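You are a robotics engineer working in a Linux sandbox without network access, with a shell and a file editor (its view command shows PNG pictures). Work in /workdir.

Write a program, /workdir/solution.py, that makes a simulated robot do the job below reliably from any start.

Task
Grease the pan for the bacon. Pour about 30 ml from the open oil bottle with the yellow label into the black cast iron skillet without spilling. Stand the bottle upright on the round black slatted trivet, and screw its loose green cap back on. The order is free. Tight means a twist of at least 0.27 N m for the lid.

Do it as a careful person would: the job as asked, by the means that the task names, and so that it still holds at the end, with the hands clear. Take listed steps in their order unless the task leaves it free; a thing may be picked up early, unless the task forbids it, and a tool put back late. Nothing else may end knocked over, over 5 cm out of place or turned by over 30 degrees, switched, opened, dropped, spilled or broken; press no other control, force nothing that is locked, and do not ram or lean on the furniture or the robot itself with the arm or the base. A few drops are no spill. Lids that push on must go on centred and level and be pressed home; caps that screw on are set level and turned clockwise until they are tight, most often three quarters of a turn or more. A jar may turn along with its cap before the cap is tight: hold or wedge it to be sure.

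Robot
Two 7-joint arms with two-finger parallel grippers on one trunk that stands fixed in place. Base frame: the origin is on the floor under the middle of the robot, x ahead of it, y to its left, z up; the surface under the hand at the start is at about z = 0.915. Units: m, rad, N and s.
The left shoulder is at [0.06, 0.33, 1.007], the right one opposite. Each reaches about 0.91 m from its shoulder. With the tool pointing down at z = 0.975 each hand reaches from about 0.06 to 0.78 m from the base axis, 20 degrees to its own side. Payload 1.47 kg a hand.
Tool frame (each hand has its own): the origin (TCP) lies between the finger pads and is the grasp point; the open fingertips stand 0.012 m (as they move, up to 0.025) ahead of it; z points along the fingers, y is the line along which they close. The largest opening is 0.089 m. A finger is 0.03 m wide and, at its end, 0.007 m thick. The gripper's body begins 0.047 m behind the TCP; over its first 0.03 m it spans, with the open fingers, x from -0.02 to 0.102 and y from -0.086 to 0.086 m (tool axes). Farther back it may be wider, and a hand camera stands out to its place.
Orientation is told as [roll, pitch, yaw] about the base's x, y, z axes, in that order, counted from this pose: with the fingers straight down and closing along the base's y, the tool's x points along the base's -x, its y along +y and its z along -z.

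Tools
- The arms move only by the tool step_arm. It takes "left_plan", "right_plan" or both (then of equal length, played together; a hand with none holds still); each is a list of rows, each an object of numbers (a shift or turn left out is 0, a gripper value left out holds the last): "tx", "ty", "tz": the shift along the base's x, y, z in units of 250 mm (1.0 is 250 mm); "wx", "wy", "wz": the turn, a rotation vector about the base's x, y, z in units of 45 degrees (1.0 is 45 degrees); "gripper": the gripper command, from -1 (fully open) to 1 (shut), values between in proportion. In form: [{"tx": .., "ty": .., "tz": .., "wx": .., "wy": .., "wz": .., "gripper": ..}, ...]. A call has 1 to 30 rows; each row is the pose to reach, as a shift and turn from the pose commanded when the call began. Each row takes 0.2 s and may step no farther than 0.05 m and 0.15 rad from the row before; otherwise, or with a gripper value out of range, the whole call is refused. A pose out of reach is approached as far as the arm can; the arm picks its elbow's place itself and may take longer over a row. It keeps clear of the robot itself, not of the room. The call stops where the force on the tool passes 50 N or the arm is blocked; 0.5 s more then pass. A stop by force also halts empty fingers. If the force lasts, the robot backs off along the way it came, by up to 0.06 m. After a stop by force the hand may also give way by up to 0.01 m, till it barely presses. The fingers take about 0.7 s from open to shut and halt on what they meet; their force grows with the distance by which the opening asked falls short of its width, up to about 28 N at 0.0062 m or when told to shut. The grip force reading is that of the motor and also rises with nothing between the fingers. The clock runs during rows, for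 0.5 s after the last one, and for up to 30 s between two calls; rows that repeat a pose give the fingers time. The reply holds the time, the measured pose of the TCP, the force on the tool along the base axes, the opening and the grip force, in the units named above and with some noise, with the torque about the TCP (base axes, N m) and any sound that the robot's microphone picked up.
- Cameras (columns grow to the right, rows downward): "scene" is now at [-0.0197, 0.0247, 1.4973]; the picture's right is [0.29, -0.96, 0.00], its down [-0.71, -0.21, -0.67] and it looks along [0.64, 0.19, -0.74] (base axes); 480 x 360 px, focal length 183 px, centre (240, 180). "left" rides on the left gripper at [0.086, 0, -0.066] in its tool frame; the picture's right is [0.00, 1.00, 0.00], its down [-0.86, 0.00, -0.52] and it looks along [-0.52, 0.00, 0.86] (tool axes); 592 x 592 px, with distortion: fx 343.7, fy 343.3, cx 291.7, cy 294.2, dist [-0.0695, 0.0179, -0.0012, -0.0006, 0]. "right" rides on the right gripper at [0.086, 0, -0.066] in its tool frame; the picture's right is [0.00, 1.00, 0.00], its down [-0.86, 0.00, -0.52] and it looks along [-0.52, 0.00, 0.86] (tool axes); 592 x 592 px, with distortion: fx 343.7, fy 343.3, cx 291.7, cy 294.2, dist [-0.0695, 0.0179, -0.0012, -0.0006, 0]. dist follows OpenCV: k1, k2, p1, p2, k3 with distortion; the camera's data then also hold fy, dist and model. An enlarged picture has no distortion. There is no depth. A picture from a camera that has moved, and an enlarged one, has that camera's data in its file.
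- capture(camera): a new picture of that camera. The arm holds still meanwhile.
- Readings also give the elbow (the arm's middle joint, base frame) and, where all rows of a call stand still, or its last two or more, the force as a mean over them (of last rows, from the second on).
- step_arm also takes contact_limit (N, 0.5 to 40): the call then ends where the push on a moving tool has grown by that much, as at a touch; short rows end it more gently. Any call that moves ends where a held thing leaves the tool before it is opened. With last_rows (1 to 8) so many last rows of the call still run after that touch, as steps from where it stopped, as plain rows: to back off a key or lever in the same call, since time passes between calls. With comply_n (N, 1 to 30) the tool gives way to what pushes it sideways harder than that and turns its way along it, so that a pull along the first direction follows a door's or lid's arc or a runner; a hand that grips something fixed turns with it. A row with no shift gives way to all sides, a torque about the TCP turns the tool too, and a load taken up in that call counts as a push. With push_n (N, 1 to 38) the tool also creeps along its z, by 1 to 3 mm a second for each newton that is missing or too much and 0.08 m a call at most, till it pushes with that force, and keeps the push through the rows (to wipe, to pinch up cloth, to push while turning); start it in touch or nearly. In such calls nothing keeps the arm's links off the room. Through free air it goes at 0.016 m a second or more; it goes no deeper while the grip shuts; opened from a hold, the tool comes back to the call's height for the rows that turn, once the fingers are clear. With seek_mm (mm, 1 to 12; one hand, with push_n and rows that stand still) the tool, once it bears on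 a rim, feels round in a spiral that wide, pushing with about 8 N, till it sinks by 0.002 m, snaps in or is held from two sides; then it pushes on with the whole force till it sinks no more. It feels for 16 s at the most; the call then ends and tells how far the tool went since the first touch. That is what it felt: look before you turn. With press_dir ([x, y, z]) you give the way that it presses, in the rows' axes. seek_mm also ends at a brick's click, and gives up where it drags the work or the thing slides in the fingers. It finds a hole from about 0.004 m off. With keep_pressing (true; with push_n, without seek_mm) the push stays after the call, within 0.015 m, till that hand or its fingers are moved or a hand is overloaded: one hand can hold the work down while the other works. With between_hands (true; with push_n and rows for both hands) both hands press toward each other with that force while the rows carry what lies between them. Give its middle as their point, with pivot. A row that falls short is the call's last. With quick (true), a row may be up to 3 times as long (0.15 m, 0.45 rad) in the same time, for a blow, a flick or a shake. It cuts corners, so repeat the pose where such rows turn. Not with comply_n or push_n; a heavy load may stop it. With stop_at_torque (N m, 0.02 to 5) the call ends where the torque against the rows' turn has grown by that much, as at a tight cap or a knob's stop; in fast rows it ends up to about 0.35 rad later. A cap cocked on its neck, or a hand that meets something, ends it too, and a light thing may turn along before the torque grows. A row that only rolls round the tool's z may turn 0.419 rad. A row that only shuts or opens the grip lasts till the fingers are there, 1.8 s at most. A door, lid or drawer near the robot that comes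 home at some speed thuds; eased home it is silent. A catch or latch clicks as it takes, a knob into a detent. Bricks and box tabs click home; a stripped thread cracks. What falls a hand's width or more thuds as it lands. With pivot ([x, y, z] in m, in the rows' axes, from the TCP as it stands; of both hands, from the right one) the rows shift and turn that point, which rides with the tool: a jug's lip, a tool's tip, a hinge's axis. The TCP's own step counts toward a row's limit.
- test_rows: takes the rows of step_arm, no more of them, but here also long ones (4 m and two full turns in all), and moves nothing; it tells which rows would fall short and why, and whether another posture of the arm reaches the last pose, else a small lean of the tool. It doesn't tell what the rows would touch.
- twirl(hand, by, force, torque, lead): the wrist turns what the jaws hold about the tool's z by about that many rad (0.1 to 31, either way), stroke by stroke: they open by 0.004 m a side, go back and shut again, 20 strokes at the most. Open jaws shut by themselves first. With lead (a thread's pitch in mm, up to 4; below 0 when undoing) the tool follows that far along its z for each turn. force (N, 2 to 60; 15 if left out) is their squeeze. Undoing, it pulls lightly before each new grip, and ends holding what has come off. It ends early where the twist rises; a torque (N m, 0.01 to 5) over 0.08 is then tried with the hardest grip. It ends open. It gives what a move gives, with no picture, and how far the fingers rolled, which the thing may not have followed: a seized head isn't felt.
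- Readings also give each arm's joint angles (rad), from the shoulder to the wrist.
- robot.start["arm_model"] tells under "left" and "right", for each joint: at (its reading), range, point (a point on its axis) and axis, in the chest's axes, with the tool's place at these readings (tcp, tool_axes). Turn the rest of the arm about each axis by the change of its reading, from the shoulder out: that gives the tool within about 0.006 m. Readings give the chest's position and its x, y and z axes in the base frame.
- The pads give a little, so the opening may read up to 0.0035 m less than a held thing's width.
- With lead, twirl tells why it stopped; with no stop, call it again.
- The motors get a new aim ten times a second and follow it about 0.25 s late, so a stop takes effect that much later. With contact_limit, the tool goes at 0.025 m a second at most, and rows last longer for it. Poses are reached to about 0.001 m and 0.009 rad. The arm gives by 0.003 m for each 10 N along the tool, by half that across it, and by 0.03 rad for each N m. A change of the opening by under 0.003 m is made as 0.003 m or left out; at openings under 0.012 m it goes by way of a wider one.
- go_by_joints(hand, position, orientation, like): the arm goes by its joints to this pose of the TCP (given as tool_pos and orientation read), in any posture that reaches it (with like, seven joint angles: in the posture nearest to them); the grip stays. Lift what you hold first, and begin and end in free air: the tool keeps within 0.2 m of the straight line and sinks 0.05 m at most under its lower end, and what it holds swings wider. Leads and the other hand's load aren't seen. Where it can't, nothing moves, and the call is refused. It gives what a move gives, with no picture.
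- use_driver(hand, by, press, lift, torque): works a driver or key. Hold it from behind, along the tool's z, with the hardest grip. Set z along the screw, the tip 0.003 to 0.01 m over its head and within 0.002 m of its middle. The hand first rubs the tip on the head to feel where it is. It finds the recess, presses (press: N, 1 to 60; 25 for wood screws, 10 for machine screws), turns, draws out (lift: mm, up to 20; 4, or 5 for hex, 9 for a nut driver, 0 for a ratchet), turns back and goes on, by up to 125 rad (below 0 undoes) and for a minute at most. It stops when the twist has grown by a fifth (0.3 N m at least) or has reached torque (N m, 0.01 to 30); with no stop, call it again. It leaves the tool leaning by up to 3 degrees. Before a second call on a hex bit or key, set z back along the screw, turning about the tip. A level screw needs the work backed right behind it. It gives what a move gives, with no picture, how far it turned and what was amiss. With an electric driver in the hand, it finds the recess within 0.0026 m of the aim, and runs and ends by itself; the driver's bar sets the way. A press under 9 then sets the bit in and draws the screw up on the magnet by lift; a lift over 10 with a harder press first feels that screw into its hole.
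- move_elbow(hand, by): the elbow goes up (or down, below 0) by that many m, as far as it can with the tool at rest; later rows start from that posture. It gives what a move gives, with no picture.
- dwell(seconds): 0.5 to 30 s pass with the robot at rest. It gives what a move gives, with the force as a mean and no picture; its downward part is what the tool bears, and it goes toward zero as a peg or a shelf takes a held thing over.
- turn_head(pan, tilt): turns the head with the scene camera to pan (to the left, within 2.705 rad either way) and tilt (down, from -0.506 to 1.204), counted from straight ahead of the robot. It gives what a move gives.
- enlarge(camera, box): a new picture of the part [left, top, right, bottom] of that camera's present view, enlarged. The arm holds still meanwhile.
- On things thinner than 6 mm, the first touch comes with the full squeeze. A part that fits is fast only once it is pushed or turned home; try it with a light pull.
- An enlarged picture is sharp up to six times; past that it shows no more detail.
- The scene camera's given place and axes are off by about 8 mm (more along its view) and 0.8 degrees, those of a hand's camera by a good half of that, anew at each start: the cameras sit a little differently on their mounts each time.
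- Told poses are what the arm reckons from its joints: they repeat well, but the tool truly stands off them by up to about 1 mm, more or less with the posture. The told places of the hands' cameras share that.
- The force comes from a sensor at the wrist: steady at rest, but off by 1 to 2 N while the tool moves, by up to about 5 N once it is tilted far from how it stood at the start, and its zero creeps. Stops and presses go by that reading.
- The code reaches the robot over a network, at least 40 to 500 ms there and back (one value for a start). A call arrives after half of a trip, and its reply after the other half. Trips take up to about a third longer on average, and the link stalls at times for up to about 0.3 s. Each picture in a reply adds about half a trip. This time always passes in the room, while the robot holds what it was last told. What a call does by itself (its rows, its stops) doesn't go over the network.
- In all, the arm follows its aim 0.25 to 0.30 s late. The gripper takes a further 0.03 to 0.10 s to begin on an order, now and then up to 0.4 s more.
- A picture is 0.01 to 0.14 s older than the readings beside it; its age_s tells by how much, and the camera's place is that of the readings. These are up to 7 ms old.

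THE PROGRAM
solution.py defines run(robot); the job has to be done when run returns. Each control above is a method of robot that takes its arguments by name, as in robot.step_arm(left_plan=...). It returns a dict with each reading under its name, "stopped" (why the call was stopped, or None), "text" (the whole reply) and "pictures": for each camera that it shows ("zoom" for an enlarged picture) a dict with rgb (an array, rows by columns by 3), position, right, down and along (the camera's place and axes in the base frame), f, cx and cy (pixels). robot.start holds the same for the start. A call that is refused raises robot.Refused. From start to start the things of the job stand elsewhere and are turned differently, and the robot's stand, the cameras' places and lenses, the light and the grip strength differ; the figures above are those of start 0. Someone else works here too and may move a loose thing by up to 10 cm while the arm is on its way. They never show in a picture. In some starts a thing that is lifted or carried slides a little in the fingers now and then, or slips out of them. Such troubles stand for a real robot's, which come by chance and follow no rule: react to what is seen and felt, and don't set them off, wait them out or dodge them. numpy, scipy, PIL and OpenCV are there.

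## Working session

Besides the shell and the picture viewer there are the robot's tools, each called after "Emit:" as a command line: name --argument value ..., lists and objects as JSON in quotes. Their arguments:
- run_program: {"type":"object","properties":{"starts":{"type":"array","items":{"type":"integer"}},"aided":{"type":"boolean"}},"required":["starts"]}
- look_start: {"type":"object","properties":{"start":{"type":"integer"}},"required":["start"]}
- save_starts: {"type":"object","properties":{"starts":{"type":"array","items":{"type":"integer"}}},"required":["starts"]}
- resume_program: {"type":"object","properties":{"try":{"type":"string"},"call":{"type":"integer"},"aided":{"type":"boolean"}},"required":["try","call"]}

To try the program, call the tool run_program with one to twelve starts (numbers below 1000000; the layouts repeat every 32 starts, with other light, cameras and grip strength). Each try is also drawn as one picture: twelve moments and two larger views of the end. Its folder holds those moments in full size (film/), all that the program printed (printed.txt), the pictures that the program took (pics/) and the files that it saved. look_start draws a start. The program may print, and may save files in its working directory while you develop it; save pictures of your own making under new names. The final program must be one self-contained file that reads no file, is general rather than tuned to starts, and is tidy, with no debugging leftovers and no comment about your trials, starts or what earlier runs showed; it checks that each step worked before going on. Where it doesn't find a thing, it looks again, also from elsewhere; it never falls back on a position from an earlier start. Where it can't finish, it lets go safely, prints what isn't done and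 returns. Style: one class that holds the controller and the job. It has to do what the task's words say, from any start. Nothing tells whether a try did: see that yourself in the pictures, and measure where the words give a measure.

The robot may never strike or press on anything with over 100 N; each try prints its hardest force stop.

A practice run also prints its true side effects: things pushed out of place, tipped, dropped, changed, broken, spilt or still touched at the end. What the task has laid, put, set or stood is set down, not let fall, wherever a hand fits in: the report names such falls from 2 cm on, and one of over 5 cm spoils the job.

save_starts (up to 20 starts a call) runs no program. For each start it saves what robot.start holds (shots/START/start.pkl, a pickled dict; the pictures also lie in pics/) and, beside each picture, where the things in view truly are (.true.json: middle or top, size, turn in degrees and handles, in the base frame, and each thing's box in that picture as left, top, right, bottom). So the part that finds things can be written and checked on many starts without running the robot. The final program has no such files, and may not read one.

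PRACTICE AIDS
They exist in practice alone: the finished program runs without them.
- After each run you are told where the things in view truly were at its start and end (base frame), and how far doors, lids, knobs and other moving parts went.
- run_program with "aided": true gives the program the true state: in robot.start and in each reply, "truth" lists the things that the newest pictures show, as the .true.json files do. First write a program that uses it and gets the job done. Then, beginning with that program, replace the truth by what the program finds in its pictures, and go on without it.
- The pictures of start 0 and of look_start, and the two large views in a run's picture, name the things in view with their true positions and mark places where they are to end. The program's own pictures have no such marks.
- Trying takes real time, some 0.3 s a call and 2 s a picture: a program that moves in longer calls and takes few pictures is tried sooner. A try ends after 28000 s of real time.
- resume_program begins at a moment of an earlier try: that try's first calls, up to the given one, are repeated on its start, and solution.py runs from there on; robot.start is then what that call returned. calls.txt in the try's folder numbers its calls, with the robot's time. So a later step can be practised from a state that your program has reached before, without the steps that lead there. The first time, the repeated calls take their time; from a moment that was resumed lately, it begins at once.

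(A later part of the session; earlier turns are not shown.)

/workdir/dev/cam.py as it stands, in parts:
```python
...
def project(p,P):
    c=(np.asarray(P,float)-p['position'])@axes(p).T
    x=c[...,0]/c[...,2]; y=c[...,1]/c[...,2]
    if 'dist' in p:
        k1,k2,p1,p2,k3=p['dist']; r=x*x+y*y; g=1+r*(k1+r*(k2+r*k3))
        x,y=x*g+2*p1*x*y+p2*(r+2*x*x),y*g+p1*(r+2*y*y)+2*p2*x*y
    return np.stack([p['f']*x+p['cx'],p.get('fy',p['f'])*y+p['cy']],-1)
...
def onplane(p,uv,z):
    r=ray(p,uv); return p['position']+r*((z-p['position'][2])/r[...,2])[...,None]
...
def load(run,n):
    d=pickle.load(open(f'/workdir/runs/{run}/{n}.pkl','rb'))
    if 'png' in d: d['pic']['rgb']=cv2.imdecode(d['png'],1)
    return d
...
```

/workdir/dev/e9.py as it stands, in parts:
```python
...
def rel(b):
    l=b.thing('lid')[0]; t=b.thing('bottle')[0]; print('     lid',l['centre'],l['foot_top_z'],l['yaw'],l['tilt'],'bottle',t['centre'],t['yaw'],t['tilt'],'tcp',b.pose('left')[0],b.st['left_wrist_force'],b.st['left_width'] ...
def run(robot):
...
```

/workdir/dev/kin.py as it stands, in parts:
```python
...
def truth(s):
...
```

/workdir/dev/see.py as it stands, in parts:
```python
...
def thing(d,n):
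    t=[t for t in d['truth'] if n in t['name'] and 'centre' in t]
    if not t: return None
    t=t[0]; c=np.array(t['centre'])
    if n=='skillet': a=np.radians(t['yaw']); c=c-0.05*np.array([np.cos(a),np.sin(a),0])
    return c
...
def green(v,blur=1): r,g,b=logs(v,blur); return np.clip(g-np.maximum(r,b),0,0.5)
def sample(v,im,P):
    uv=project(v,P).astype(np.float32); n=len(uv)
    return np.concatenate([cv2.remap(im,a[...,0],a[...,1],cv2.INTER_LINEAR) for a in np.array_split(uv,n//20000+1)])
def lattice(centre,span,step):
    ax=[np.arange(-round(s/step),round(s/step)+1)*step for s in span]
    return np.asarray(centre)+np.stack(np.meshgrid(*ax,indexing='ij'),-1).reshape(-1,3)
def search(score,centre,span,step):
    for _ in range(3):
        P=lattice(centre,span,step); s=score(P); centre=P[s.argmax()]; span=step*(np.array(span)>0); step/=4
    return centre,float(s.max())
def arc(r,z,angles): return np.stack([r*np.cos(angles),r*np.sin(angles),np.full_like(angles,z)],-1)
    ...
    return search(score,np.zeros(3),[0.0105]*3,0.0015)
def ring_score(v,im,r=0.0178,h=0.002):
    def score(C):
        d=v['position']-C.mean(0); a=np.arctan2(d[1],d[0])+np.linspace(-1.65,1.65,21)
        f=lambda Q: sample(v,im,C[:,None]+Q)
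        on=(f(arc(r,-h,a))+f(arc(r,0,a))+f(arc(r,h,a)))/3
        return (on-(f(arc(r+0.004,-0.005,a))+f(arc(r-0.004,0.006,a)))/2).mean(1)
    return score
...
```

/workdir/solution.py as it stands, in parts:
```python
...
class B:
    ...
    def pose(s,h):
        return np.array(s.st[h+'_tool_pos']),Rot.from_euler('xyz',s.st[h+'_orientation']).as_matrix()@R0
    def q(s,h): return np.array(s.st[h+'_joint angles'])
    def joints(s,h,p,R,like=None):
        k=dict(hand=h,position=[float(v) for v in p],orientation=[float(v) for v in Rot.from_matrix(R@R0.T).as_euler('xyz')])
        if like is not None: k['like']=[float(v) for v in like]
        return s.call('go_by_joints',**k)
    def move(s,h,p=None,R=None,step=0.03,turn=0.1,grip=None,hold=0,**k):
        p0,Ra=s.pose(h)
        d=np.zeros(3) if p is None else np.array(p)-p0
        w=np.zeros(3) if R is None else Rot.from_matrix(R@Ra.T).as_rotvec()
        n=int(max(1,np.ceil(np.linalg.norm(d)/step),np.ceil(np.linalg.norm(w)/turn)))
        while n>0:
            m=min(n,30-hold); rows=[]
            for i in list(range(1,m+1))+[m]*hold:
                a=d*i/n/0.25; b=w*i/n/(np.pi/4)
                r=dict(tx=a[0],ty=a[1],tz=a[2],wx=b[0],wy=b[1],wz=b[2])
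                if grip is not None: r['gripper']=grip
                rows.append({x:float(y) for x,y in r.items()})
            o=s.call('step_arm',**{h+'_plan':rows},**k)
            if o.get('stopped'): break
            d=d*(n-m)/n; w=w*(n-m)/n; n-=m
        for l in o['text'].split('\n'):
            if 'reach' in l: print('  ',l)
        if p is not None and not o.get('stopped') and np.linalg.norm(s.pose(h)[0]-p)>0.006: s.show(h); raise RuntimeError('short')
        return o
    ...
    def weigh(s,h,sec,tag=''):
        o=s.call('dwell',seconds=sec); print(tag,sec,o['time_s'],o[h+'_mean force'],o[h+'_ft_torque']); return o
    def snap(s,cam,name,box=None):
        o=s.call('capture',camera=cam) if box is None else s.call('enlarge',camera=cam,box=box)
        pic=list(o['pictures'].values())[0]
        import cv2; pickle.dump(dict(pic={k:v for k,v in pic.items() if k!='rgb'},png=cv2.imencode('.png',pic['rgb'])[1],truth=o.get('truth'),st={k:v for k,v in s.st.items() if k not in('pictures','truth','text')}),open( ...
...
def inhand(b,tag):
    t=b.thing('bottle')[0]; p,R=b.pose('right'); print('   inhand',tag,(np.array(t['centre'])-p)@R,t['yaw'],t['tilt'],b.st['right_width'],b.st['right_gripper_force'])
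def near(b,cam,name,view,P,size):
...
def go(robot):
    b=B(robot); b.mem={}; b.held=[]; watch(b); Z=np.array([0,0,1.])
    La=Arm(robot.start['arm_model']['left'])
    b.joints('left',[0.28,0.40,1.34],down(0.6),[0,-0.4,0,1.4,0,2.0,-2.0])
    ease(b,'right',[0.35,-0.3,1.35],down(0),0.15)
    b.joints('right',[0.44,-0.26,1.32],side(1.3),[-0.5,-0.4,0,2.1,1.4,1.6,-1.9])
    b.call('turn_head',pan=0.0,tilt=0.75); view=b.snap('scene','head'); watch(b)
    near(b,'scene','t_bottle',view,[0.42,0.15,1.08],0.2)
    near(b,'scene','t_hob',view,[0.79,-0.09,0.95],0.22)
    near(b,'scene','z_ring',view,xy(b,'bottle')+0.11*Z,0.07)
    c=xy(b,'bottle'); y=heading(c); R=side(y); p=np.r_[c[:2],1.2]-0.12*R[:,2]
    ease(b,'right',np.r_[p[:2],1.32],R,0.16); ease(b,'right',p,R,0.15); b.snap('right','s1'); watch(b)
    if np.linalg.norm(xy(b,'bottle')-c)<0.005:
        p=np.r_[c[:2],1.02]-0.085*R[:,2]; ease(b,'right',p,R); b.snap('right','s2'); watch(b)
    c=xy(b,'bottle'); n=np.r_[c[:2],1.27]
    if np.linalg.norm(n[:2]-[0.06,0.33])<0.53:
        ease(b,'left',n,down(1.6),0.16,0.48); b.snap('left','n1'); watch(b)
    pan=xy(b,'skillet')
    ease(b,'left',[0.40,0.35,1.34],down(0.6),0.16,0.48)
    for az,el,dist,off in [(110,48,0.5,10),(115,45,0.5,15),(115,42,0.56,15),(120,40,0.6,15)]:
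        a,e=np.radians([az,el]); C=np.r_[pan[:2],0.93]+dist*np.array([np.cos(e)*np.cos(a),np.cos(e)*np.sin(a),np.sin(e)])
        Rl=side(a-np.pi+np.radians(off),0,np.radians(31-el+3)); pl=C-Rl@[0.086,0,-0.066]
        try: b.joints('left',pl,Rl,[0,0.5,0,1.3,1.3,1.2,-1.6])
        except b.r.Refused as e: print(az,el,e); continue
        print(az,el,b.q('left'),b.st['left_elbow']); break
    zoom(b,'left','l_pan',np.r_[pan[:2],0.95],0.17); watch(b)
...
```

```bash
cd /workdir/dev; sed -i 's/def ring_score(v,im,r=0.0178,h=0.002)/def ring_score(v,im,r=0.0177,h=0.001)/' see.py; cat >> see.py <<'E'
FULL=np.linspace(0,2*np.pi,48,endpoint=False)
def relative(v,blur=0.8):
    f=cv2.GaussianBlur(v['rgb'].astype(np.float32),(0,0),blur)
    P=lattice([0.45,0,0.915],[0.12,0.35,0],0.01)
    s=sample(v,f,P[:,None])[:,0]; g=s.mean(1); return f/np.median(s[g>=np.median(g)],0)
def bottle_candidates(v):
    f=relative(v); r,g,b=np.log(f+0.06).transpose(2,0,1); lum=f.mean(2)
    amber=np.clip(3*(r-b)-0.2,0,1)*(lum<0.7); label=np.clip((f[...,1]-0.35)*4,0,1); bare=np.clip((f[...,2]-0.4)*4,0,1)
    yellow=np.clip(3*(np.minimum(r,g)-b)-1,0,1)*label
    C=lattice([0.47,0.05,0.915],[0.32,0.5,0],0.005); d=v['position']-C; a=np.arctan2(d[:,1],d[:,0])[:,None]
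    def band(im,rad,zs,angles):
        return np.mean([sample(v,im.astype(np.float32),C[:,None]+arc(rad,z,a+angles)).mean(1) for z in zs],0)
    front=np.linspace(-0.9,0.9,7)
    foot=band(amber,0.036,[0.012,0.022,0.032],front); lab=band(label,0.037,[0.06,0.08,0.10,0.115],front)
    top=band(amber,0.036,[0.14,0.15],front); out=band(bare,0.05,[0.0],np.linspace(-1.5,1.5,7))
    s=foot*lab*top*out; res=[]
    for _ in range(3):
        i=s.argmax(); res.append((C[i],s[i],foot[i],lab[i],top[i],out[i])); s=np.where(np.linalg.norm(C-C[i],axis=1)<0.06,0,s)
    return res
def trivet(v,near=None):
    f=relative(v); dark=np.clip((0.6-f.mean(2))*5,0,1).astype(np.float32)
    inside=np.r_[arc(0.083,0,FULL),arc(0.06,0,FULL),arc(0.03,0,FULL)]
    def score(C):
        rim=sample(v,dark,C[:,None]+arc(0.085,0,FULL)); out=sample(v,dark,C[:,None]+arc(0.101,0,FULL))
        return (rim*(1-out)).mean(1)*sample(v,dark,C[:,None]+inside).mean(1)
    return search(score,[0.47,-0.1,0.928],[0.3,0.5,0],0.008)
def caps(v):
    g=green(v,0.7); n,lab,stats,cent=cv2.connectedComponentsWithStats((g>0.2).astype(np.uint8)); out=[]
    for i in range(1,n):
        if stats[i,4]<12: continue
        P=onplane(v,cent[i],0.924); hull=cv2.convexHull(project(v,P+np.r_[arc(0.0185,-0.009,FULL),arc(0.0185,0.009,FULL)]).astype(np.float32))
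        m=np.zeros(g.shape,np.uint8); cv2.fillConvexPoly(m,np.round(hull*8).astype(np.int32),1,shift=3); m=m>0; b=lab==i
        out.append(((m&b).sum()/(m|b).sum(),P))
    return sorted(out,key=lambda a:-a[0])
def pan_score(v,rim=(0.126,0.972),floor=(0.098,0.928),blur=1.2):
    f=np.log(cv2.GaussianBlur(v['rgb'].astype(np.float32).mean(2),(0,0),blur)+10)
    gx,gy=cv2.Sobel(f,cv2.CV_32F,1,0)/8,cv2.Sobel(f,cv2.CV_32F,0,1)/8; m=gx*gx+gy*gy+0.01**2
    field=cv2.GaussianBlur(np.dstack([(gx*gx-gy*gy)/m,2*gx*gy/m]),(0,0),1.2)
    a=np.linspace(0,2*np.pi,72,endpoint=False)
    def score(C):
        tot=0
        for (r,z),w in ((rim,0.6),(floor,0.4)):
            P=C[:,None]+arc(r,z,a); uv=project(v,P); t=np.roll(uv,1,1)-np.roll(uv,-1,1); t/=np.linalg.norm(t,axis=2,keepdims=True)
            s=sample(v,field,P); tot=tot+w*(s[...,0]*(t[...,1]**2-t[...,0]**2)-2*s[...,1]*t[...,0]*t[...,1]).mean(1)
        return tot
    return score
E
python3 - <<'E'
import warnings; warnings.filterwarnings('ignore')
from see import *
import os,time
np.set_printoptions(precision=0); 
for s in S:
    run='018_start%d'%s; d=load(run,'head'); v=d['pic']; t=time.time()
    c=bottle_candidates(v); t1=time.time()-t; T=trivet(v); K=caps(v)
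    z=load(run,'z_ring'); P,sc=search(ring_score(z['pic'],green(z['pic'])),np.r_[c[0][0][:2],1.1695],[0.035,0.035,0],0.002)
    b=thing(d,'bottle'); h=load(run,'t_hob'); sf=pan_score(h['pic']); C=lattice([0.8,-0.08,0],[0.25,0.25,0],0.003); ss=sf(C); i=ss.argmax(); far=np.linalg.norm(C-C[i],axis=1)>0.03
    e=lambda p,n:(p-thing(d,n))[:2]*1000
    print(s,'bot',e(c[0][0],'bottle'),'%.2f %.2f'%(c[0][1],c[1][1]),'ring',e(P,'bottle'),'%.2f'%sc,'triv',e(T[0],'trivet'),'%.2f'%T[1],'cap',e(K[0][1],'lid'),['%.2f'%k[0] for k in K[:2]],'pan',e(C[i],'skillet'),'%.2f %.2f'%(ss[i],ss[far].max()),end=' ')
    if os.path.exists('../runs/%s/l_pan.pkl'%run):
        h=load(run,'l_pan'); sf=pan_score(h['pic']); C=lattice(C[i],[0.11,0.11,0],0.002); ss=sf(C); i=ss.argmax(); far=np.linalg.norm(C-C[i],axis=1)>0.03
        print('left',e(C[i],'skillet'),'%.2f %.2f'%(ss[i],ss[far].max()),end='')
    print(' t %.1f %.1f'%(t1,time.time()-t))
E
```

```text
Traceback (most recent call last):
  File "<stdin>", line 11, in <module>
  File "<stdin>", line 10, in <lambda>
TypeError: unsupported operand type(s) for -: 'float' and 'NoneType'
```

```bash
cd /workdir/dev; cat >> see.py <<'E'
def true(s,n):
    from kin import truth
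    t=truth(s); return np.array(t[{'skillet':'bowl'}.get(n,n)]['centre'])
E
cat > t1.py <<'E'
import warnings; warnings.filterwarnings('ignore')
from see import *
import os,time
np.set_printoptions(precision=0); 
for s in S:
    run='018_start%d'%s; d=load(run,'head'); v=d['pic']; t=time.time()
    c=bottle_candidates(v); t1=time.time()-t; T=trivet(v); K=caps(v)
    z=load(run,'z_ring'); P,sc=search(ring_score(z['pic'],green(z['pic'])),np.r_[c[0][0][:2],1.1695],[0.035,0.035,0],0.002)
    h=load(run,'t_hob'); sf=pan_score(h['pic']); C=lattice([0.8,-0.08,0],[0.25,0.25,0],0.003); ss=sf(C); i=ss.argmax(); far=np.linalg.norm(C-C[i],axis=1)>0.03
    e=lambda p,n:np.round((p-true(s,n))[:2]*1000).astype(int).tolist()
    print(s,'bot',e(c[0][0],'bottle'),'%.2f %.2f'%(c[0][1],c[1][1]),'ring',e(P,'bottle'),'%.2f'%sc,'triv',e(T[0],'trivet'),'%.2f'%T[1],'cap',e(K[0][1],'lid'),['%.2f'%k[0] for k in K[:2]],'pan',e(C[i],'skillet'),'%.2f %.2f'%(ss[i],ss[far].max()),end=' ')
    if os.path.exists('../runs/%s/l_pan.pkl'%run):
        h=load(run,'l_pan'); sf=pan_score(h['pic']); C=lattice(C[i],[0.11,0.11,0],0.002); ss=sf(C); i=ss.argmax(); far=np.linalg.norm(C-C[i],axis=1)>0.03
        print('left',e(C[i],'skillet'),'%.2f %.2f'%(ss[i],ss[far].max()),end='')
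    print(' t %.1f %.1f'%(t1,time.time()-t))
E
python3 t1.py
```

```text
3 bot [17, 1] 0.80 0.17 ring [16, -2] 0.33 triv [6, 4] 0.95 cap [11, 7] ['0.52'] pan [29, -8] 0.26 0.24 left [-9, -6] 0.58 0.28 t 0.3 1.4
6 bot [10, -8] 0.80 0.33 ring [4, -9] 0.33 triv [4, -6] 0.95 cap [5, -4] ['0.59'] pan [-2, -14] 0.48 0.27 left [2, 12] 0.74 0.29 t 0.1 1.0
7 bot [10, 3] 0.93 0.20 ring [3, 3] 0.40 triv [0, -6] 0.96 cap [3, 2] ['0.58', '0.18'] pan [13, -2] 0.39 0.33 left [-3, -8] 0.55 0.27 t 0.1 1.3
8 bot [7, -12] 0.92 0.21 ring [4, -12] 0.36 triv [-2, -10] 0.95 cap [4, -9] ['0.64'] pan [-2, -14] 0.44 0.28 left [-2, -2] 0.62 0.30 t 0.2 1.3
9 bot [-15, 8] 0.55 0.19 ring [-17, 0] 0.36 triv [-14, 9] 1.00 cap [-13, 5] ['0.62'] pan [-36, 7] 0.41 0.31  t 0.1 0.9
14 bot [33, 12] 1.00 0.23 ring [33, 18] 0.34 triv [19, -6] 0.96 cap [19, 1] ['0.64'] pan [37, -18] 0.44 0.37 left [-5, -2] 0.70 0.26 t 0.2 1.1
16 bot [5, 8] 0.92 0.19 ring [9, 12] 0.37 triv [2, 4] 1.00 cap [3, 7] ['0.58'] pan [14, 15] 0.45 0.30 left [2, 1] 0.52 0.24 t 0.1 1.3
23 bot [10, 2] 0.81 0.34 ring [2, 2] 0.43 triv [-2, 8] 0.97 cap [2, 7] ['0.55'] pan [7, 5] 0.39 0.31 left [7, -3] 0.58 0.27 t 0.1 1.2
26 bot [-2, -13] 0.95 0.20 ring [-11, -16] 0.31 triv [-5, -12] 1.00 cap [-4, -11] ['0.56'] pan [-8, -10] 0.41 0.33 left [-2, 0] 0.52 0.27 t 0.2 1.5
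28 bot [-9, 0] 0.52 0.20 ring [-5, -1] 0.32 triv [-15, 0] 1.00 cap [-11, 1] ['0.46'] pan [-27, -9] 0.51 0.28 left [1, -3] 0.47 0.25 t 0.2 1.5
29 bot [26, -8] 0.65 0.19 ring [20, -5] 0.33 triv [13, -4] 0.99 cap [19, -2] ['0.57'] pan [25, -11] 0.39 0.26 left [-9, -5] 0.53 0.24 t 0.2 1.4
30 bot [-7, 0] 0.85 0.18 ring [-8, -2] 0.35 triv [-14, -3] 0.96 cap [-10, -1] ['0.46'] pan [-21, -7] 0.46 0.28 left [1, 1] 0.69 0.27 t 0.2 1.4
```

```bash
cd /workdir; cat > dev/job.py <<'E'
"""Pour 30 ml of oil into the skillet, cap the bottle and stand it on the trivet.

The right hand holds the bottle from the side. The left hand watches the puddle in the
skillet and afterwards screws the cap on. Units are m, rad, N and s unless a name says otherwise.
"""
import warnings

import cv2
import numpy as np
from scipy.spatial.transform import Rotation

UP = np.array([0.0, 0.0, 1.0])
TOOL_DOWN = np.diag([-1.0, 1.0, -1.0])
CIRCLE = np.linspace(0, 2 * np.pi, 60, endpoint=False)

# The robot.
SHOULDER = {"left": np.array([0.06, 0.33]), "right": np.array([0.06, -0.33])}
HAND_CAMERA = np.array([0.086, 0.0, -0.066])
FULL_OPENING = 0.0887
LEFT_DOWN_POSTURE = [0.0, -0.4, 0.0, 1.4, 0.0, 2.0, -2.0]
LEFT_SIDE_POSTURE = [0.0, -0.2, 0.0, 1.8, 1.4, 1.4, -1.7]
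RIGHT_SIDE_POSTURE = [-0.5, -0.4, 0.0, 2.1, 1.4, 1.6, -1.9]
# Outline of one open finger in the tool frame: each edge's ends and its outward direction.
FINGER_EDGES = [
    ((0.0145, 0.0524, 0.0115), (0.0145, 0.0524, -0.0015), (0.0, 1.0, 0.0)),
    ((0.0145, 0.0464, 0.0125), (0.0145, 0.0514, 0.0125), (0.7, 0.0, 0.7)),
    ((0.0125, 0.0444, 0.0120), (-0.0122, 0.0444, 0.0120), (0.0, -0.9, 0.4)),
    ((-0.0142, 0.0444, 0.0090), (-0.0142, 0.0444, -0.0330), (-0.4, -0.9, 0.0)),
]

# The things. The bottle's heights count from its foot.
COUNTER = 0.915
TRIVET_TOP = 0.933
TRIVET_RADIUS = 0.09
PAN_RIM = (0.126, 0.972)
PAN_FLOOR = (0.098, 0.928)
BOTTLE_HEIGHT = 0.273
RING_HEIGHT = 0.2545
CAP_HEIGHT = 0.018
# Green cylinders as (radius, half height, closed on top): the neck's ring, the cap, and both.
RING = (0.0177, 0.001, False)
CAP = (0.0175, 0.008, True)
CAPPED_NECK = (0.0175, 0.0115, True)

# The job.
GRIP_HEIGHT = 0.105
CARRY_Z = 1.15
CAP_GRIP_Z = COUNTER + 0.027
TARGET_ML = 30.0
OIL_FILM = 0.00225
OIL_NEWTON_PER_ML = 0.009
TIGHT_TWIST = 0.4


class Job:
    """The robot's controller, its perception and the steps of the job."""

    def __init__(self, robot):
        self.robot = robot
        self.state = dict(robot.start)
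        self.mount = {hand: np.zeros(3) for hand in SHOULDER}
        self.backdrop = {hand: robot.start["pictures"][hand]["rgb"].mean(2) for hand in SHOULDER}
        self.head_fix = np.eye(3)
        self.head_view = None
        self.trivet = None
        self.bottle_held = False
        self.bottle_weight = None
        self.neck_in_hand = None
        self.cap_home = None
        self.cap_in_hand = None
        self.capped = False
        self.poured_ml = 0.0
        self.left_to_do = ["pour the oil", "screw the cap on", "stand the bottle on the trivet"]

    # ---------------------------------------------------------------- geometry

    @staticmethod
    def at(point, z):
        return np.array([point[0], point[1], z])

    @staticmethod
    def apart(a, b):
        return float(np.hypot(a[0] - b[0], a[1] - b[1]))

    @staticmethod
    def downward(yaw):
        return Rotation.from_rotvec(yaw * UP).as_matrix() @ TOOL_DOWN

    @staticmethod
    def sideways(yaw, roll=0.0, pitch=0.0):
        """Tool axes with the fingers level along `yaw` and the camera on top."""
        ahead = np.array([np.cos(yaw), np.sin(yaw), 0.0])
        level = np.column_stack([UP, np.cross(ahead, UP), ahead])
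        return level @ Rotation.from_euler("yz", [pitch, roll]).as_matrix()

    @staticmethod
    def heading(point):
        """The yaw at which the right arm comfortably holds a thing at `point` from the side."""
        dx, dy = point[:2] - SHOULDER["right"]
        reach, hand, bend = np.hypot(dx, dy), 0.28, np.radians(48)
        wrist = np.sqrt(max(0.0, reach ** 2 - (hand * np.sin(bend)) ** 2)) - hand * np.cos(bend)
        wrist = np.clip(wrist, 0.34, 0.6)
        cosine = (reach ** 2 + hand ** 2 - wrist ** 2) / (2 * reach * hand)
        return np.arctan2(dy, dx) + np.arccos(np.clip(cosine, -1, 1))

    @staticmethod
    def arc(radius, z, angles=CIRCLE):
        return np.stack([radius * np.cos(angles), radius * np.sin(angles), np.full_like(angles, z)], -1)

    @staticmethod
    def lattice(spans, step):
        ticks = [step * np.arange(-round(span / step), round(span / step) + 1) for span in spans]
        return np.stack(np.meshgrid(*ticks, indexing="ij"), -1).reshape(-1, 3)

    def search(self, score, centre, spans, step, axes=np.eye(3)):
        """The best scoring point in a box round `centre`, found coarse to fine, and its score."""
        for _ in range(3):
            points = centre + self.lattice(spans, step) @ axes.T
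            scores = score(points)
            centre, spans, step = points[scores.argmax()], step * np.sign(spans), step / 4
        return centre, float(scores.max())

    # ---------------------------------------------------------------- motion

    def call(self, control, **arguments):
        reply = getattr(self.robot, control)(**arguments)
        self.state.update(reply)
        return reply

    def pose(self, hand):
        turn = Rotation.from_euler("xyz", self.state[hand + "_orientation"]).as_matrix()
        return np.array(self.state[hand + "_tool_pos"]), turn @ TOOL_DOWN

    def rows(self, hand, steps, **options):
        """Play rows of (shift, rotation vector); returns why they were stopped, or None."""
        names = ("tx", "ty", "tz", "wx", "wy", "wz")
        plan = [dict(zip(names, np.r_[shift / 0.25, turn / (np.pi / 4)].tolist())) for shift, turn in steps]
        return self.call("step_arm", **{hand + "_plan": plan}, **options)["stopped"]

    def glide(self, hand, goal, axes=None, speed=0.14, spin=0.45, **options):
        """Go straight towards a pose with a soft start and end; returns why it stopped, or None."""
        start, start_axes = self.pose(hand)
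        shift = goal - start
        turn = np.zeros(3) if axes is None else Rotation.from_matrix(axes @ start_axes.T).as_rotvec()
        count = max(2.0, np.linalg.norm(shift) / speed / 0.2, np.linalg.norm(turn) / spin / 0.2)
        legs = int(np.ceil(count / 30))
        time = np.linspace(0, 1, int(np.ceil(count / legs)) + 1)[1:]
        for _ in range(legs):
            stopped = self.rows(hand, [(s * shift, s * turn) for s in (3 - 2 * time) * time ** 2 / legs], **options)
            if stopped:
                return stopped
        return None

    def move(self, hand, goal, axes=None, within=0.012, **options):
        """Go to a pose through free air, and make sure that the hand got there."""
        for _ in range(2):
            stopped = self.glide(hand, goal, axes, **options)
            if not stopped and np.linalg.norm(self.pose(hand)[0] - goal) < within:
                return
            if stopped:
                break
        raise RuntimeError(f"the {hand} hand did not get to {np.round(goal, 2)}: {stopped or 'out of reach'}")

    def settle(self, hand, goal, axes):
        """Go to a pose as exactly as the arm can."""
        for _ in range(4):
            self.move(hand, goal, axes, speed=0.05)
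            if self.apart(self.pose(hand)[0], goal) < 0.0004:
                return

    def rise(self, hand, z):
        position = self.pose(hand)[0]
        if position[2] < z - 0.005:
            self.move(hand, self.at(position, z))

    def change_posture(self, hand, goal, axes, posture):
        orientation = Rotation.from_matrix(axes @ TOOL_DOWN).as_euler("xyz").tolist()
        for shift in ([0, 0, 0], [0.04, 0, 0], [0.04, 0.04, -0.02], [-0.04, 0, -0.02]):
            try:
                reply = self.call("go_by_joints", hand=hand, position=np.add(goal, shift).tolist(),
                                  orientation=orientation, like=posture)
            except self.robot.Refused:
                continue
            if not reply["stopped"]:
                return
        raise RuntimeError(f"the {hand} arm found no way to {np.round(goal, 2)}")

    def grip(self, hand, opening):
        """Drive the fingers to an opening; returns the one that they reach."""
        self.call("step_arm", **{hand + "_plan": [{"gripper": 1 - 2 * opening / FULL_OPENING}] * 4})
        return self.state[hand + "_width"]

    def load(self, hand, seconds=0.5):
        """The downward force on the resting tool."""
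        return -self.call("dwell", seconds=seconds)[hand + "_mean force"][2]

    def park_left(self):
        self.change_posture("left", [0.28, 0.42, 1.34], self.downward(0.6), LEFT_DOWN_POSTURE)

    def get_ready(self):
        """Bring both hands up and out of the head's view, the right one pointing sideways."""
        self.park_left()
        self.move("right", np.array([0.35, -0.3, 1.35]), self.downward(0.0), within=0.04)
        self.change_posture("right", [0.44, -0.26, 1.32], self.sideways(1.3), RIGHT_SIDE_POSTURE)

    # ---------------------------------------------------------------- cameras

    def view(self, camera, box=None):
        """A new picture, with the camera's place and axes corrected for its mount."""
        if box is None:
            reply = self.robot.capture(camera=camera)
        else:
            reply = self.robot.enlarge(camera=camera, box=box)
        view = dict(reply["pictures"][camera if box is None else "zoom"])
        view["axes"] = np.array([view["right"], view["down"], view["along"]], float)
        view["eye"] = np.array(view["position"], float)
        if camera == "scene":
            view["axes"] = self.head_fix @ view["axes"]
            return view
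        position, axes = self.pose(camera)
        if box is None and self.state[camera + "_width"] > FULL_OPENING - 0.001:
            self.calibrate_hand_camera(camera, view, position, axes)
        view["eye"] = view["eye"] + axes @ self.mount[camera]
        return view

    def calibrate_hand_camera(self, hand, view, position, axes):
        """Find how far the camera sits off its told place from the outline of the open fingers."""
        self.backdrop[hand] = np.maximum(self.backdrop[hand], view["rgb"].mean(2))
        image = cv2.GaussianBlur(self.backdrop[hand].astype(np.float32), (0, 0), 1.5)
        edge = np.concatenate([np.linspace(a, b, 10) for a, b, _ in FINGER_EDGES])
        out = 0.0008 * np.repeat([normal for _, _, normal in FINGER_EDGES], 10, axis=0)
        edge, out = (np.r_[half, half * [1, -1, 1]] for half in (edge, out))

        def contrast(offsets):
            outer, inner = (self.sample(view, image, position + (edge + side - offsets[:, None]) @ axes.T)
                            for side in (out, -out))
            return (outer - inner).mean(1)

        offset, score = self.search(contrast, np.zeros(3), [0.0135] * 3, 0.0015)
        if score > 25:
            self.mount[hand] = offset

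    def calibrate_head(self, view, seen, true):
        """Turn the head camera's axes so that a point seen at `seen` lies where it truly is."""
        a, b = (view["axes"] @ (p - view["eye"]) / np.linalg.norm(p - view["eye"]) for p in (seen, true))
        self.head_fix = Rotation.from_rotvec(np.cross(b, a)).as_matrix() @ self.head_fix

    def turn_head(self, pan, tilt=0.75):
        if np.abs(np.subtract(self.state["head pan, tilt"], [pan, tilt])).max() > 0.02:
            self.call("turn_head", pan=float(pan), tilt=float(tilt))
        self.head_view = self.view("scene")
        return self.head_view

    def views(self):
        """Pictures of the counter from ever new directions, for a thing that is not found yet."""
        for pan, tilt in ((0.0, 0.75), (0.45, 0.8), (-0.45, 0.8)):
            yield self.turn_head(pan, tilt)
        yield self.view("left")
        yield self.view("right")
        yield self.turn_head(0.0, 0.9)

    def close_up(self, camera, point, reach):
        """An enlarged picture that shows at least `reach` round a point."""
        def box_in(view):
            height, width = view["rgb"].shape[:2]
            half = reach * view["f"] / np.linalg.norm(point - view["eye"]) * np.array([width / height, 1])
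            middle = self.project(view, point)
            box = np.r_[middle - half, middle + half]
            return box, np.clip(box, 0, [width, height] * 2)

        wanted, box = box_in(self.head_view if camera == "scene" else self.view(camera))
        if camera == "scene" and (wanted != box).any():
            dx, dy, dz = point - self.head_view["eye"]
            wanted, box = box_in(self.turn_head(np.arctan2(dy, dx), min(1.2, np.arctan2(-dz, np.hypot(dx, dy)))))
        if (box[2:] - box[:2]).min() < 8:
            return self.view(camera)
        return self.view(camera, box.round().astype(int).tolist())

    @staticmethod
    def project(view, points):
        local = (points - view["eye"]) @ view["axes"].T
        depth = np.maximum(local[..., 2], 1e-3)
        x, y = np.clip(local[..., 0] / depth, -3, 3), np.clip(local[..., 1] / depth, -3, 3)
        if view.get("dist") is not None:
            k1, k2, p1, p2, k3 = view["dist"]
            r = x * x + y * y
            gain = 1 + r * (k1 + r * (k2 + r * k3))
            x, y = x * gain + 2 * p1 * x * y + p2 * (r + 2 * x * x), y * gain + p1 * (r + 2 * y * y) + 2 * p2 * x * y
        return np.stack([view["f"] * x + view["cx"], view.get("fy", view["f"]) * y + view["cy"]], -1)

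    def sample(self, view, image, points):
        """The image's values where a table of points appears in it; zero outside the picture."""
        pixels = self.project(view, points).astype(np.float32)
        image = image.astype(np.float32)
        return np.concatenate([cv2.remap(image, part[..., 0], part[..., 1], cv2.INTER_LINEAR)
                               for part in np.array_split(pixels, len(pixels) // 20000 + 1)])

    @staticmethod
    def smooth(view, blur):
        return cv2.GaussianBlur(view["rgb"].astype(np.float32), (0, 0), blur)

    def balanced(self, view):
        """The picture's colours as shares of the white counter's."""
        image = self.smooth(view, 0.8)
        strip = [0.45, 0.0, COUNTER] + self.lattice([0.12, 0.4, 0], 0.01)
        colours = self.sample(view, image, strip[:, None])[:, 0]
        colours = colours[colours.min(1) > 0]
        if len(colours) < 20:
            colours = image.reshape(-1, 3)
        bright = colours[colours.mean(1) >= np.percentile(colours.mean(1), 60)]
        return image / np.maximum(np.median(bright, axis=0), 1)

    # ---------------------------------------------------------------- perception

    def fit_green(self, view, shape, centre, spans, axes=np.eye(3), step=0.002):
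        """The middle of a green cylinder along `axes`' z in a box round `centre`, or None."""
        radius, half, closed = shape
        blur = max(0.7, 0.0005 * view["f"] / np.linalg.norm(centre - view["eye"]))
        red, green, blue = np.log(self.smooth(view, blur) + 12).transpose(2, 0, 1)
        image = np.clip(green - np.maximum(red, blue), 0, 0.5)

        def match(points):
            eye = (view["eye"] - points.mean(0)) @ axes
            up, front = np.sign(eye[2]), np.arctan2(eye[1], eye[0]) + np.linspace(-1.65, 1.65, 21)
            inside = [self.arc(radius, z, front) for z in (-half, 0.0, half)]
            outside = [self.arc(radius + 0.004, -up * (half + 0.004), front)]
            if closed:
                inside.append(self.arc(radius, up * half, front + np.pi))
                outside.append(self.arc(radius + 0.004, up * (half + 0.004), front + np.pi))
            else:
                outside.append(self.arc(radius - 0.004, up * (half + 0.005), front))
            on, off = (self.sample(view, image, points[:, None] + np.concatenate(arcs) @ axes.T).mean(1)
                       for arcs in (inside, outside))
            return on - off

        point, score = self.search(match, centre, spans, step, axes)
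        return point if score > (0.14 if closed else 0.09) else None

    def neck_model(self):
        """What is green on the bottle's neck, and the height of its middle over the foot."""
        return (CAPPED_NECK, RING_HEIGHT + 0.01) if self.capped else (RING, RING_HEIGHT)

    def fit_neck(self, view, near, reach, surface=COUNTER):
        shape, height = self.neck_model()
        return self.fit_green(view, shape, self.at(near, surface + height), [reach, reach, 0])

    def bottle_candidates(self, view):
        """Places on the counter with amber oil under and over a bright label, best first."""
        colours = self.balanced(view)
        red, _, blue = np.log(colours + 0.06).transpose(2, 0, 1)
        amber = np.clip(3 * (red - blue) - 0.2, 0, 1) * (colours.mean(2) < 0.7)
        label = np.clip(4 * (colours[..., 1] - 0.35), 0, 1)
        counter = np.clip(4 * (colours[..., 2] - 0.4), 0, 1)
        places = [0.47, 0.05, COUNTER] + self.lattice([0.32, 0.55, 0], 0.005)
        towards = view["eye"] - places
        front = np.arctan2(towards[:, 1], towards[:, 0])[:, None] + np.linspace(-1, 1, 7)

        def band(image, radius, heights):
            return np.mean([self.sample(view, image, places[:, None] + self.arc(radius, z, front)).mean(1)
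                            for z in heights], axis=0)

        scores = (band(counter, 0.05, [0.0]) * band(amber, 0.036, [0.012, 0.022, 0.032])
                  * band(label, 0.037, [0.06, 0.08, 0.1, 0.115]) * band(amber, 0.036, [0.14, 0.15]))
        candidates = []
        while len(candidates) < 3 and scores.max() > 0.1:
            candidates.append(places[scores.argmax()])
            scores[np.linalg.norm(places - candidates[-1], axis=1) < 0.06] = 0
        return candidates

    def see_neck(self, near, surface=COUNTER):
        """The standing bottle's neck as the head sees it near a place, or None; and the picture."""
        view = self.close_up("scene", self.at(near, surface + RING_HEIGHT), 0.07)
        return self.fit_neck(view, near, 0.04, surface), view

    def find_bottle(self):
        for view in self.views():
            for place in self.bottle_candidates(view):
                neck, _ = self.see_neck(place)
                if neck is not None:
                    return neck
        raise RuntimeError("no standing oil bottle was found")

    def find_cap(self):
        for view in self.views():
            cap = self.fit_green(view, CAP, np.array([0.44, 0.0, COUNTER + CAP_HEIGHT / 2]), [0.3, 0.5, 0], step=0.005)
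            if cap is not None:
                return cap
        raise RuntimeError("the cap was not found")

    def fit_trivet(self, view, centre, spans, least):
        """The middle of a dark disc of the trivet's size on the bright counter, or None."""
        dark = np.clip(5 * (0.6 - self.balanced(view).mean(2)), 0, 1)
        slats = np.concatenate([self.arc(share * TRIVET_RADIUS, 0.0, CIRCLE[::2]) for share in (0.35, 0.65, 0.9)])

        def match(points):
            rim, beside, inside = (self.sample(view, dark, points[:, None] + part) for part in
                                   (self.arc(TRIVET_RADIUS - 0.005, 0.0), self.arc(TRIVET_RADIUS + 0.011, 0.0), slats))
            return (rim * (1 - beside)).mean(1) * inside.mean(1)

        point, score = self.search(match, self.at(centre, TRIVET_TOP - 0.005), spans, 0.008)
        return point if score > least else None

    def find_trivet(self):
        for view in self.views():
            trivet = self.fit_trivet(view, [0.47, -0.1], [0.3, 0.55, 0], 0.55)
            if trivet is not None:
                self.trivet = trivet
                return trivet
        raise RuntimeError("the trivet was not found")

    def fit_pan(self, view, centre, reach, least):
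        """The skillet's middle from the faint edges of its rim and of its floor, or None."""
        image = np.log(self.smooth(view, 1.2).mean(2) + 10)
        gx, gy = cv2.Sobel(image, cv2.CV_32F, 1, 0) / 8, cv2.Sobel(image, cv2.CV_32F, 0, 1) / 8
        field = np.dstack([gx * gx - gy * gy, 2 * gx * gy]) / (gx * gx + gy * gy + 1e-4)[..., None]
        field = cv2.GaussianBlur(field, (0, 0), 1.2)

        def match(points):
            total = 0.0
            for (radius, z), share in ((PAN_RIM, 0.6), (PAN_FLOOR, 0.4)):
                circle = points[:, None] + self.arc(radius, z)
                pixels = self.project(view, circle)
                tangent = np.roll(pixels, 1, axis=1) - np.roll(pixels, -1, axis=1)
                tx, ty = (tangent / (np.linalg.norm(tangent, axis=2, keepdims=True) + 1e-9)).transpose(2, 0, 1)
                seen = self.sample(view, field, circle)
                total = total + share * (seen[..., 0] * (ty * ty - tx * tx) - 2 * seen[..., 1] * tx * ty).mean(1)
            return total

        point, score = self.search(match, self.at(centre, 0.0), [reach, reach, 0], 0.003)
        return self.at(point, PAN_FLOOR[1]) if score > least else None

    def find_pan(self):
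        for middle in ([0.8, -0.08], [0.8, 0.08], [0.8, -0.24], [0.95, -0.08]):
            pan = self.fit_pan(self.close_up("scene", self.at(middle, 0.95), 0.22), middle, 0.24, 0.22)
            if pan is not None:
                return pan
        raise RuntimeError("the skillet was not found")

    def find_free_spot(self):
        """A place of bare counter, well away from its edge and other things, that both hands reach."""
        for view in self.views():
            places = [0.44, 0.1, COUNTER] + self.lattice([0.3, 0.3, 0], 0.005)
            bare = self.sample(view, self.balanced(view).min(2), places.reshape(121, 121, 3)) > 0.45
            room = 0.005 * cv2.distanceTransform(np.pad(bare, 1).astype(np.uint8), cv2.DIST_L2, 5)[1:-1, 1:-1].ravel()
            usable = (room > 0.07) & (np.linalg.norm(places[:, :2] - SHOULDER["left"], axis=1) < 0.46)
            if usable.any():
                merit = np.minimum(room, 0.12) - 0.3 * np.linalg.norm(places[:, :2] - [0.41, 0.1], axis=1)
                return places[np.where(usable, merit, -np.inf).argmax()]
        raise RuntimeError("no free place was found to cap the bottle")

    # ---------------------------------------------------------------- the bottle

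    def reach_bottle(self):
        """Bring the open right hand round the bottle; False if the bottle was not where it was seen."""
        self.rise("right", 1.32)
        seen = self.find_bottle()
        axes = self.sideways(self.heading(seen))
        self.move("right", self.at(seen, 1.32) - 0.13 * axes[:, 2], axes, within=0.04)
        self.move("right", self.at(seen, 1.2) - 0.12 * axes[:, 2], axes)
        view, mount = self.view("right"), self.mount["right"]
        neck = self.fit_neck(view, seen, 0.05)
        if neck is None:
            return False
        stand_off = self.at(neck, COUNTER + GRIP_HEIGHT) - 0.085 * axes[:, 2]
        if self.glide("right", stand_off, axes, speed=0.04, contact_limit=6):
            return False
        # Down here the fingers stand out against the counter, which gives the best calibration.
        self.view("right")
        view["eye"] = view["eye"] + axes @ (self.mount["right"] - mount)
        neck = self.fit_neck(view, neck, 0.015)
        if neck is None:
            return False
        self.settle("right", self.at(neck, COUNTER + GRIP_HEIGHT) - 0.07 * axes[:, 2], axes)
        again, head_view = self.see_neck(seen)
        if again is None or self.apart(again, seen) > 0.003:
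            self.move("right", stand_off, axes)
            return False
        self.calibrate_head(head_view, again, neck)
        goal = self.at(neck, COUNTER + GRIP_HEIGHT) - 0.002 * axes[:, 2]
        stopped = self.glide("right", goal, axes, speed=0.04, contact_limit=5)
        again, _ = self.see_neck(neck)
        if stopped or again is None or self.apart(again, self.pose("right")[0]) > 0.015:
            self.move("right", stand_off, axes, speed=0.05)
            return False
        return True

    def shut_on_bottle(self):
        self.tare = self.load("right")
        self.bottle_held = 0.06 < self.grip("right", 0.0) < 0.085
        self.neck_in_hand = np.array([self.neck_model()[1] - GRIP_HEIGHT, 0.0, 0.002])
        return self.bottle_held

    def release_bottle(self):
        """Open the right hand and draw it back from the bottle."""
        self.grip("right", FULL_OPENING)
        self.bottle_held = False
        position, axes = self.pose("right")
        back = self.at(axes[:, 2], 0.0)
        self.move("right", position - 0.09 * back, speed=0.06, within=0.03)

    def foot_under_hand(self):
        return self.neck_model()[1] - np.linalg.norm(self.neck_in_hand)

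    def check_hold(self, camera="scene"):
        """Feel that the bottle hangs in the hand, and see how far it has slid in the fingers."""
        weight = self.load("right") - self.tare
        if self.state["right_width"] < 0.06 or weight < 2.5:
            return False
        position, axes = self.pose("right")
        expected = position + axes @ (self.neck_in_hand - [0.015, 0, 0])
        for reach in (0.08, 0.13):
            view = self.close_up(camera, expected, reach)
            neck = self.fit_green(view, self.neck_model()[0], expected, [0, reach - 0.04, reach - 0.04], axes[:, [1, 2, 0]])
            if neck is not None:
                self.neck_in_hand = (neck - position) @ axes
                break
        return True

    def lift_bottle(self, surface):
        """Lift the gripped bottle to carrying height; where it slides, set it down and grip anew."""
        for _ in range(4):
            self.glide("right", self.at(self.pose("right")[0], CARRY_Z), speed=0.06)
            if not self.check_hold():
                if self.state["right_width"] > 0.06:
                    self.release_bottle()
                else:
                    self.release_bottle()
                return False
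            if self.foot_under_hand() < GRIP_HEIGHT + 0.012:
                self.bottle_weight = self.load("right") - self.tare
                return True
            self.set_down(surface)
            if not self.grip_anew(surface):
                return False
        return True

    def take_bottle(self):
        for _ in range(8):
            if not self.reach_bottle():
                continue
            if not self.shut_on_bottle():
                self.release_bottle()
            elif self.lift_bottle(COUNTER):
                return
        raise RuntimeError("the bottle could not be picked up")

    def carry(self, place, yaw=None):
        """Carry the upright bottle over a place."""
        axes = self.sideways(self.heading(place) if yaw is None else yaw)
        self.move("right", self.at(place, CARRY_Z + max(0.0, self.foot_under_hand() - GRIP_HEIGHT)), axes, speed=0.12)
        if not self.check_hold():
            self.bottle_held = False
            raise RuntimeError("the bottle slipped out of the hand on the way")

    def set_down(self, surface):
        """Lower the bottle, plumb, until the surface under it bears it."""
        position, axes = self.pose("right")
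        lean = np.arctan2(self.neck_in_hand[2], self.neck_in_hand[0])
        axes = self.sideways(np.arctan2(axes[1, 2], axes[0, 2]), pitch=lean if abs(lean) > 0.06 else 0.0)
        touch = self.at(position, surface + self.foot_under_hand())
        if position[2] > touch[2] + 0.05:
            self.move("right", touch + 0.04 * UP, axes, speed=0.08)
        for _ in range(3):
            self.glide("right", touch - 0.02 * UP, axes, speed=0.02, contact_limit=5)
            if self.pose("right")[0][2] < touch[2] + 0.03 and self.bears(axes):
                return
        raise RuntimeError("the bottle found no footing")

    def bears(self, axes):
        """Lower the hand by hairs until the bottle's weight is off it; False if it stays on."""
        for _ in range(5):
            if self.load("right") - self.tare < 2.0:
                return True
            self.rows("right", [(-0.001 * UP, np.zeros(3))] * 2)
        return False

    def grip_anew(self, surface):
        """Let the bottle stand by itself for a moment, then hold it again at the proper height."""
        self.grip("right", FULL_OPENING)
        self.bottle_held = False
        position, axes = self.pose("right")
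        axes = self.sideways(np.arctan2(axes[1, 2], axes[0, 2]))
        neck, _ = self.see_neck(position, surface)
        ahead = 0.0 if neck is None else np.clip((neck - position) @ axes[:, 2] - 0.002, -0.02, 0.02)
        goal = self.at(position, surface + GRIP_HEIGHT) + (ahead if abs(ahead) > 0.005 else 0.0) * axes[:, 2]
        self.move("right", goal, axes, speed=0.04)
        if not self.shut_on_bottle():
            self.release_bottle()
        return self.bottle_held

    def put_on_trivet(self):
        """Carry the bottle to where the trivet now is and lower it until it stands there."""
        self.find_trivet()
        for _ in range(4):
            self.carry(self.trivet)
            for descend in (False, True):
                if descend:
                    self.set_down(TRIVET_TOP)
                trivet = self.fit_trivet(self.turn_head(np.arctan2(self.trivet[1], self.trivet[0]), 0.85),
                                         self.trivet, [0.128, 0.128, 0], 0.25)
                if trivet is None or self.apart(trivet, self.pose("right")[0]) > 0.02:
                    break
            else:
                return
            self.rise("right", CARRY_Z)
            if trivet is None:
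                self.find_trivet()
            else:
                self.trivet = trivet
        raise RuntimeError("the bottle could not be centred on the trivet")

    # ---------------------------------------------------------------- pouring

    @staticmethod
    def pouring_yaw(pan):
        """The right hand's yaw at the skillet: across the robot, as far as the arm's reach allows."""
        for yaw in np.radians([68, 60, 52, 44]):
            ahead, aside = np.array([np.cos(yaw), np.sin(yaw)]), np.array([np.sin(yaw), -np.cos(yaw)])
            if np.linalg.norm(pan[:2] - 0.17 * aside - 0.25 * ahead - SHOULDER["right"]) < 0.63:
                break
        return yaw

    def pouring_place(self, pan, yaw):
        """Where the hand has to be for the tilted bottle's mouth to hang over the pan's middle."""
        neck = self.neck_in_hand
        mouth = neck * (1 + (BOTTLE_HEIGHT - RING_HEIGHT) / np.linalg.norm(neck))
        return self.at(pan - self.sideways(yaw, np.radians(82)) @ mouth, 1.11)

    def watch_pan(self, pan):
        """Point the left camera at the skillet from beside the bottle; returns the skillet's middle."""
        for bearing, slope, distance in ((110, 48, 0.5), (116, 44, 0.55), (104, 52, 0.46)):
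            bearing, slope = np.radians([bearing, slope])
            axes = self.sideways(bearing - np.radians(170), pitch=np.radians(34) - slope)
            eye = pan + distance * (self.arc(np.cos(slope), np.sin(slope), np.array([bearing]))[0])
            if self.pose("left")[1][2, 2] < -0.8:
                self.change_posture("left", [0.52, 0.42, 1.33], axes, LEFT_SIDE_POSTURE)
            self.move("left", eye - axes @ HAND_CAMERA, axes, within=0.1)
            for reach in (0.17, 0.28):
                seen = self.fit_pan(self.close_up("left", pan + 0.02 * UP, reach), pan, reach - 0.09, 0.38)
                if seen is not None:
                    return seen
        raise RuntimeError("the left camera did not find the skillet")

    def leave_pan(self):
        if self.pose("left")[1][2, 2] > -0.8:
            self.move("left", np.array([0.52, 0.42, 1.33]), within=0.05)
            self.park_left()

    def floor_tint(self, view, pan):
        """How yellow the skillet's floor and the foot of its wall are, in a plan of 1 mm a pixel."""
        plan = (pan + self.lattice([0.11, 0.11, 0], 0.001)).reshape(221, 221, 3)
        colours = cv2.GaussianBlur(self.sample(view, view["rgb"], plan), (0, 0), 2)
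        return np.log(colours[..., :2].mean(2) + 3) - np.log(colours[..., 2] + 3)

    @staticmethod
    def puddle_ml(tint, dry_tint):
        """The oil in the skillet: the area that has turned yellow, times the film's depth."""
        radius = np.hypot(*np.mgrid[-110:111, -110:111]) / 1000
        change = tint - dry_tint
        change -= np.median(change[(radius > PAN_FLOOR[0] - 0.008) & (radius < 0.11)])
        wet = ((change > 0.13) & (radius < PAN_FLOOR[0])).astype(np.uint8)
        outlines, _ = cv2.findContours(cv2.morphologyEx(wet, cv2.MORPH_OPEN, np.ones((5, 5), np.uint8)),
                                       cv2.RETR_EXTERNAL, cv2.CHAIN_APPROX_SIMPLE)
        return OIL_FILM * max((cv2.contourArea(cv2.convexHull(outline)) for outline in outlines), default=0.0)

    def dose(self, steeper, seconds):
        """Tip the bottle to a little more than last time, hold it there, and tip it back."""
        back = np.radians(3)
        top = back + steeper
        angles = [top / 2] + [top] * (1 + round(seconds / 0.2)) + [top - back / 2, top - back]
        axis = self.pose("right")[1][:, 2]
        if self.rows("right", [(np.zeros(3), angle * axis) for angle in angles]):
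            raise RuntimeError("the pouring hand was stopped")

    def tilt(self):
        return np.arccos(np.clip(self.pose("right")[1][2, 0], -1, 1))

    def aim(self, pan, yaw):
        """Bring the tilted bottle's mouth over the skillet, as both are now; returns the skillet's middle."""
        for _ in range(4):
            if not self.check_hold("left"):
                raise RuntimeError("the bottle slipped while it was tilted")
            seen = self.fit_pan(self.close_up("left", pan + 0.02 * UP, 0.17), pan, 0.12, 0.36)
            pan = self.watch_pan(pan) if seen is None else seen
            place = self.pouring_place(pan, yaw)
            if self.apart(place, self.pose("right")[0]) < 0.012:
                return pan
            self.move("right", place, speed=0.04)
        raise RuntimeError("the bottle's mouth could not be brought over the skillet")

    def meter_oil(self, pan, steepest):
        """Pour in short doses, each sized by what the one before added to the puddle."""
        dry_tint = self.floor_tint(self.close_up("left", pan + 0.02 * UP, 0.15), pan)
        full_load = self.load("right", 1.0)
        steeper, seconds = 0.0, 1.0
        for _ in range(40):
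            self.dose(np.radians(steeper), seconds)
            lost_ml = (full_load - self.load("right", 1.0)) / OIL_NEWTON_PER_ML
            view = self.close_up("left", pan + 0.02 * UP, 0.15)
            added = max(0.0, self.puddle_ml(self.floor_tint(view, pan), dry_tint) - self.poured_ml)
            self.poured_ml += added
            if self.poured_ml > TARGET_ML - 1.5:
                return
            if lost_ml > self.poured_ml + 50 or self.tilt() > steepest:
                break
            flow = added / (seconds + 0.2)
            if self.poured_ml < 0.5:
                steeper, seconds = 1.0, 1.0
            else:
                boost = 0.5 if flow < 1.5 else 0.0
                steeper = added / 43 + boost
                seconds = float(np.clip(0.9 * (TARGET_ML - self.poured_ml) / (flow + 5 * boost) - 0.2, 0.2, 2.0))
        raise RuntimeError("the puddle in the skillet did not grow as it should")

    def stand_upright(self):
        position, axes = self.pose("right")
        yaw = np.arctan2(axes[1, 2], axes[0, 2])
        height = CARRY_Z + max(0.0, self.foot_under_hand() - GRIP_HEIGHT)
        if self.tilt() > 0.6:
            self.move("right", self.at(position, height), self.sideways(yaw, 0.5), spin=0.3)
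            self.move("right", self.at(position, height), self.sideways(yaw), spin=0.3)

    def pour(self):
        self.turn_head(0.0)
        pan = self.find_pan()
        self.take_bottle()
        yaw = self.pouring_yaw(pan)
        self.carry(self.pouring_place(pan, yaw), yaw)
        if self.foot_under_hand() > GRIP_HEIGHT + 0.028:
            self.put_on_trivet()
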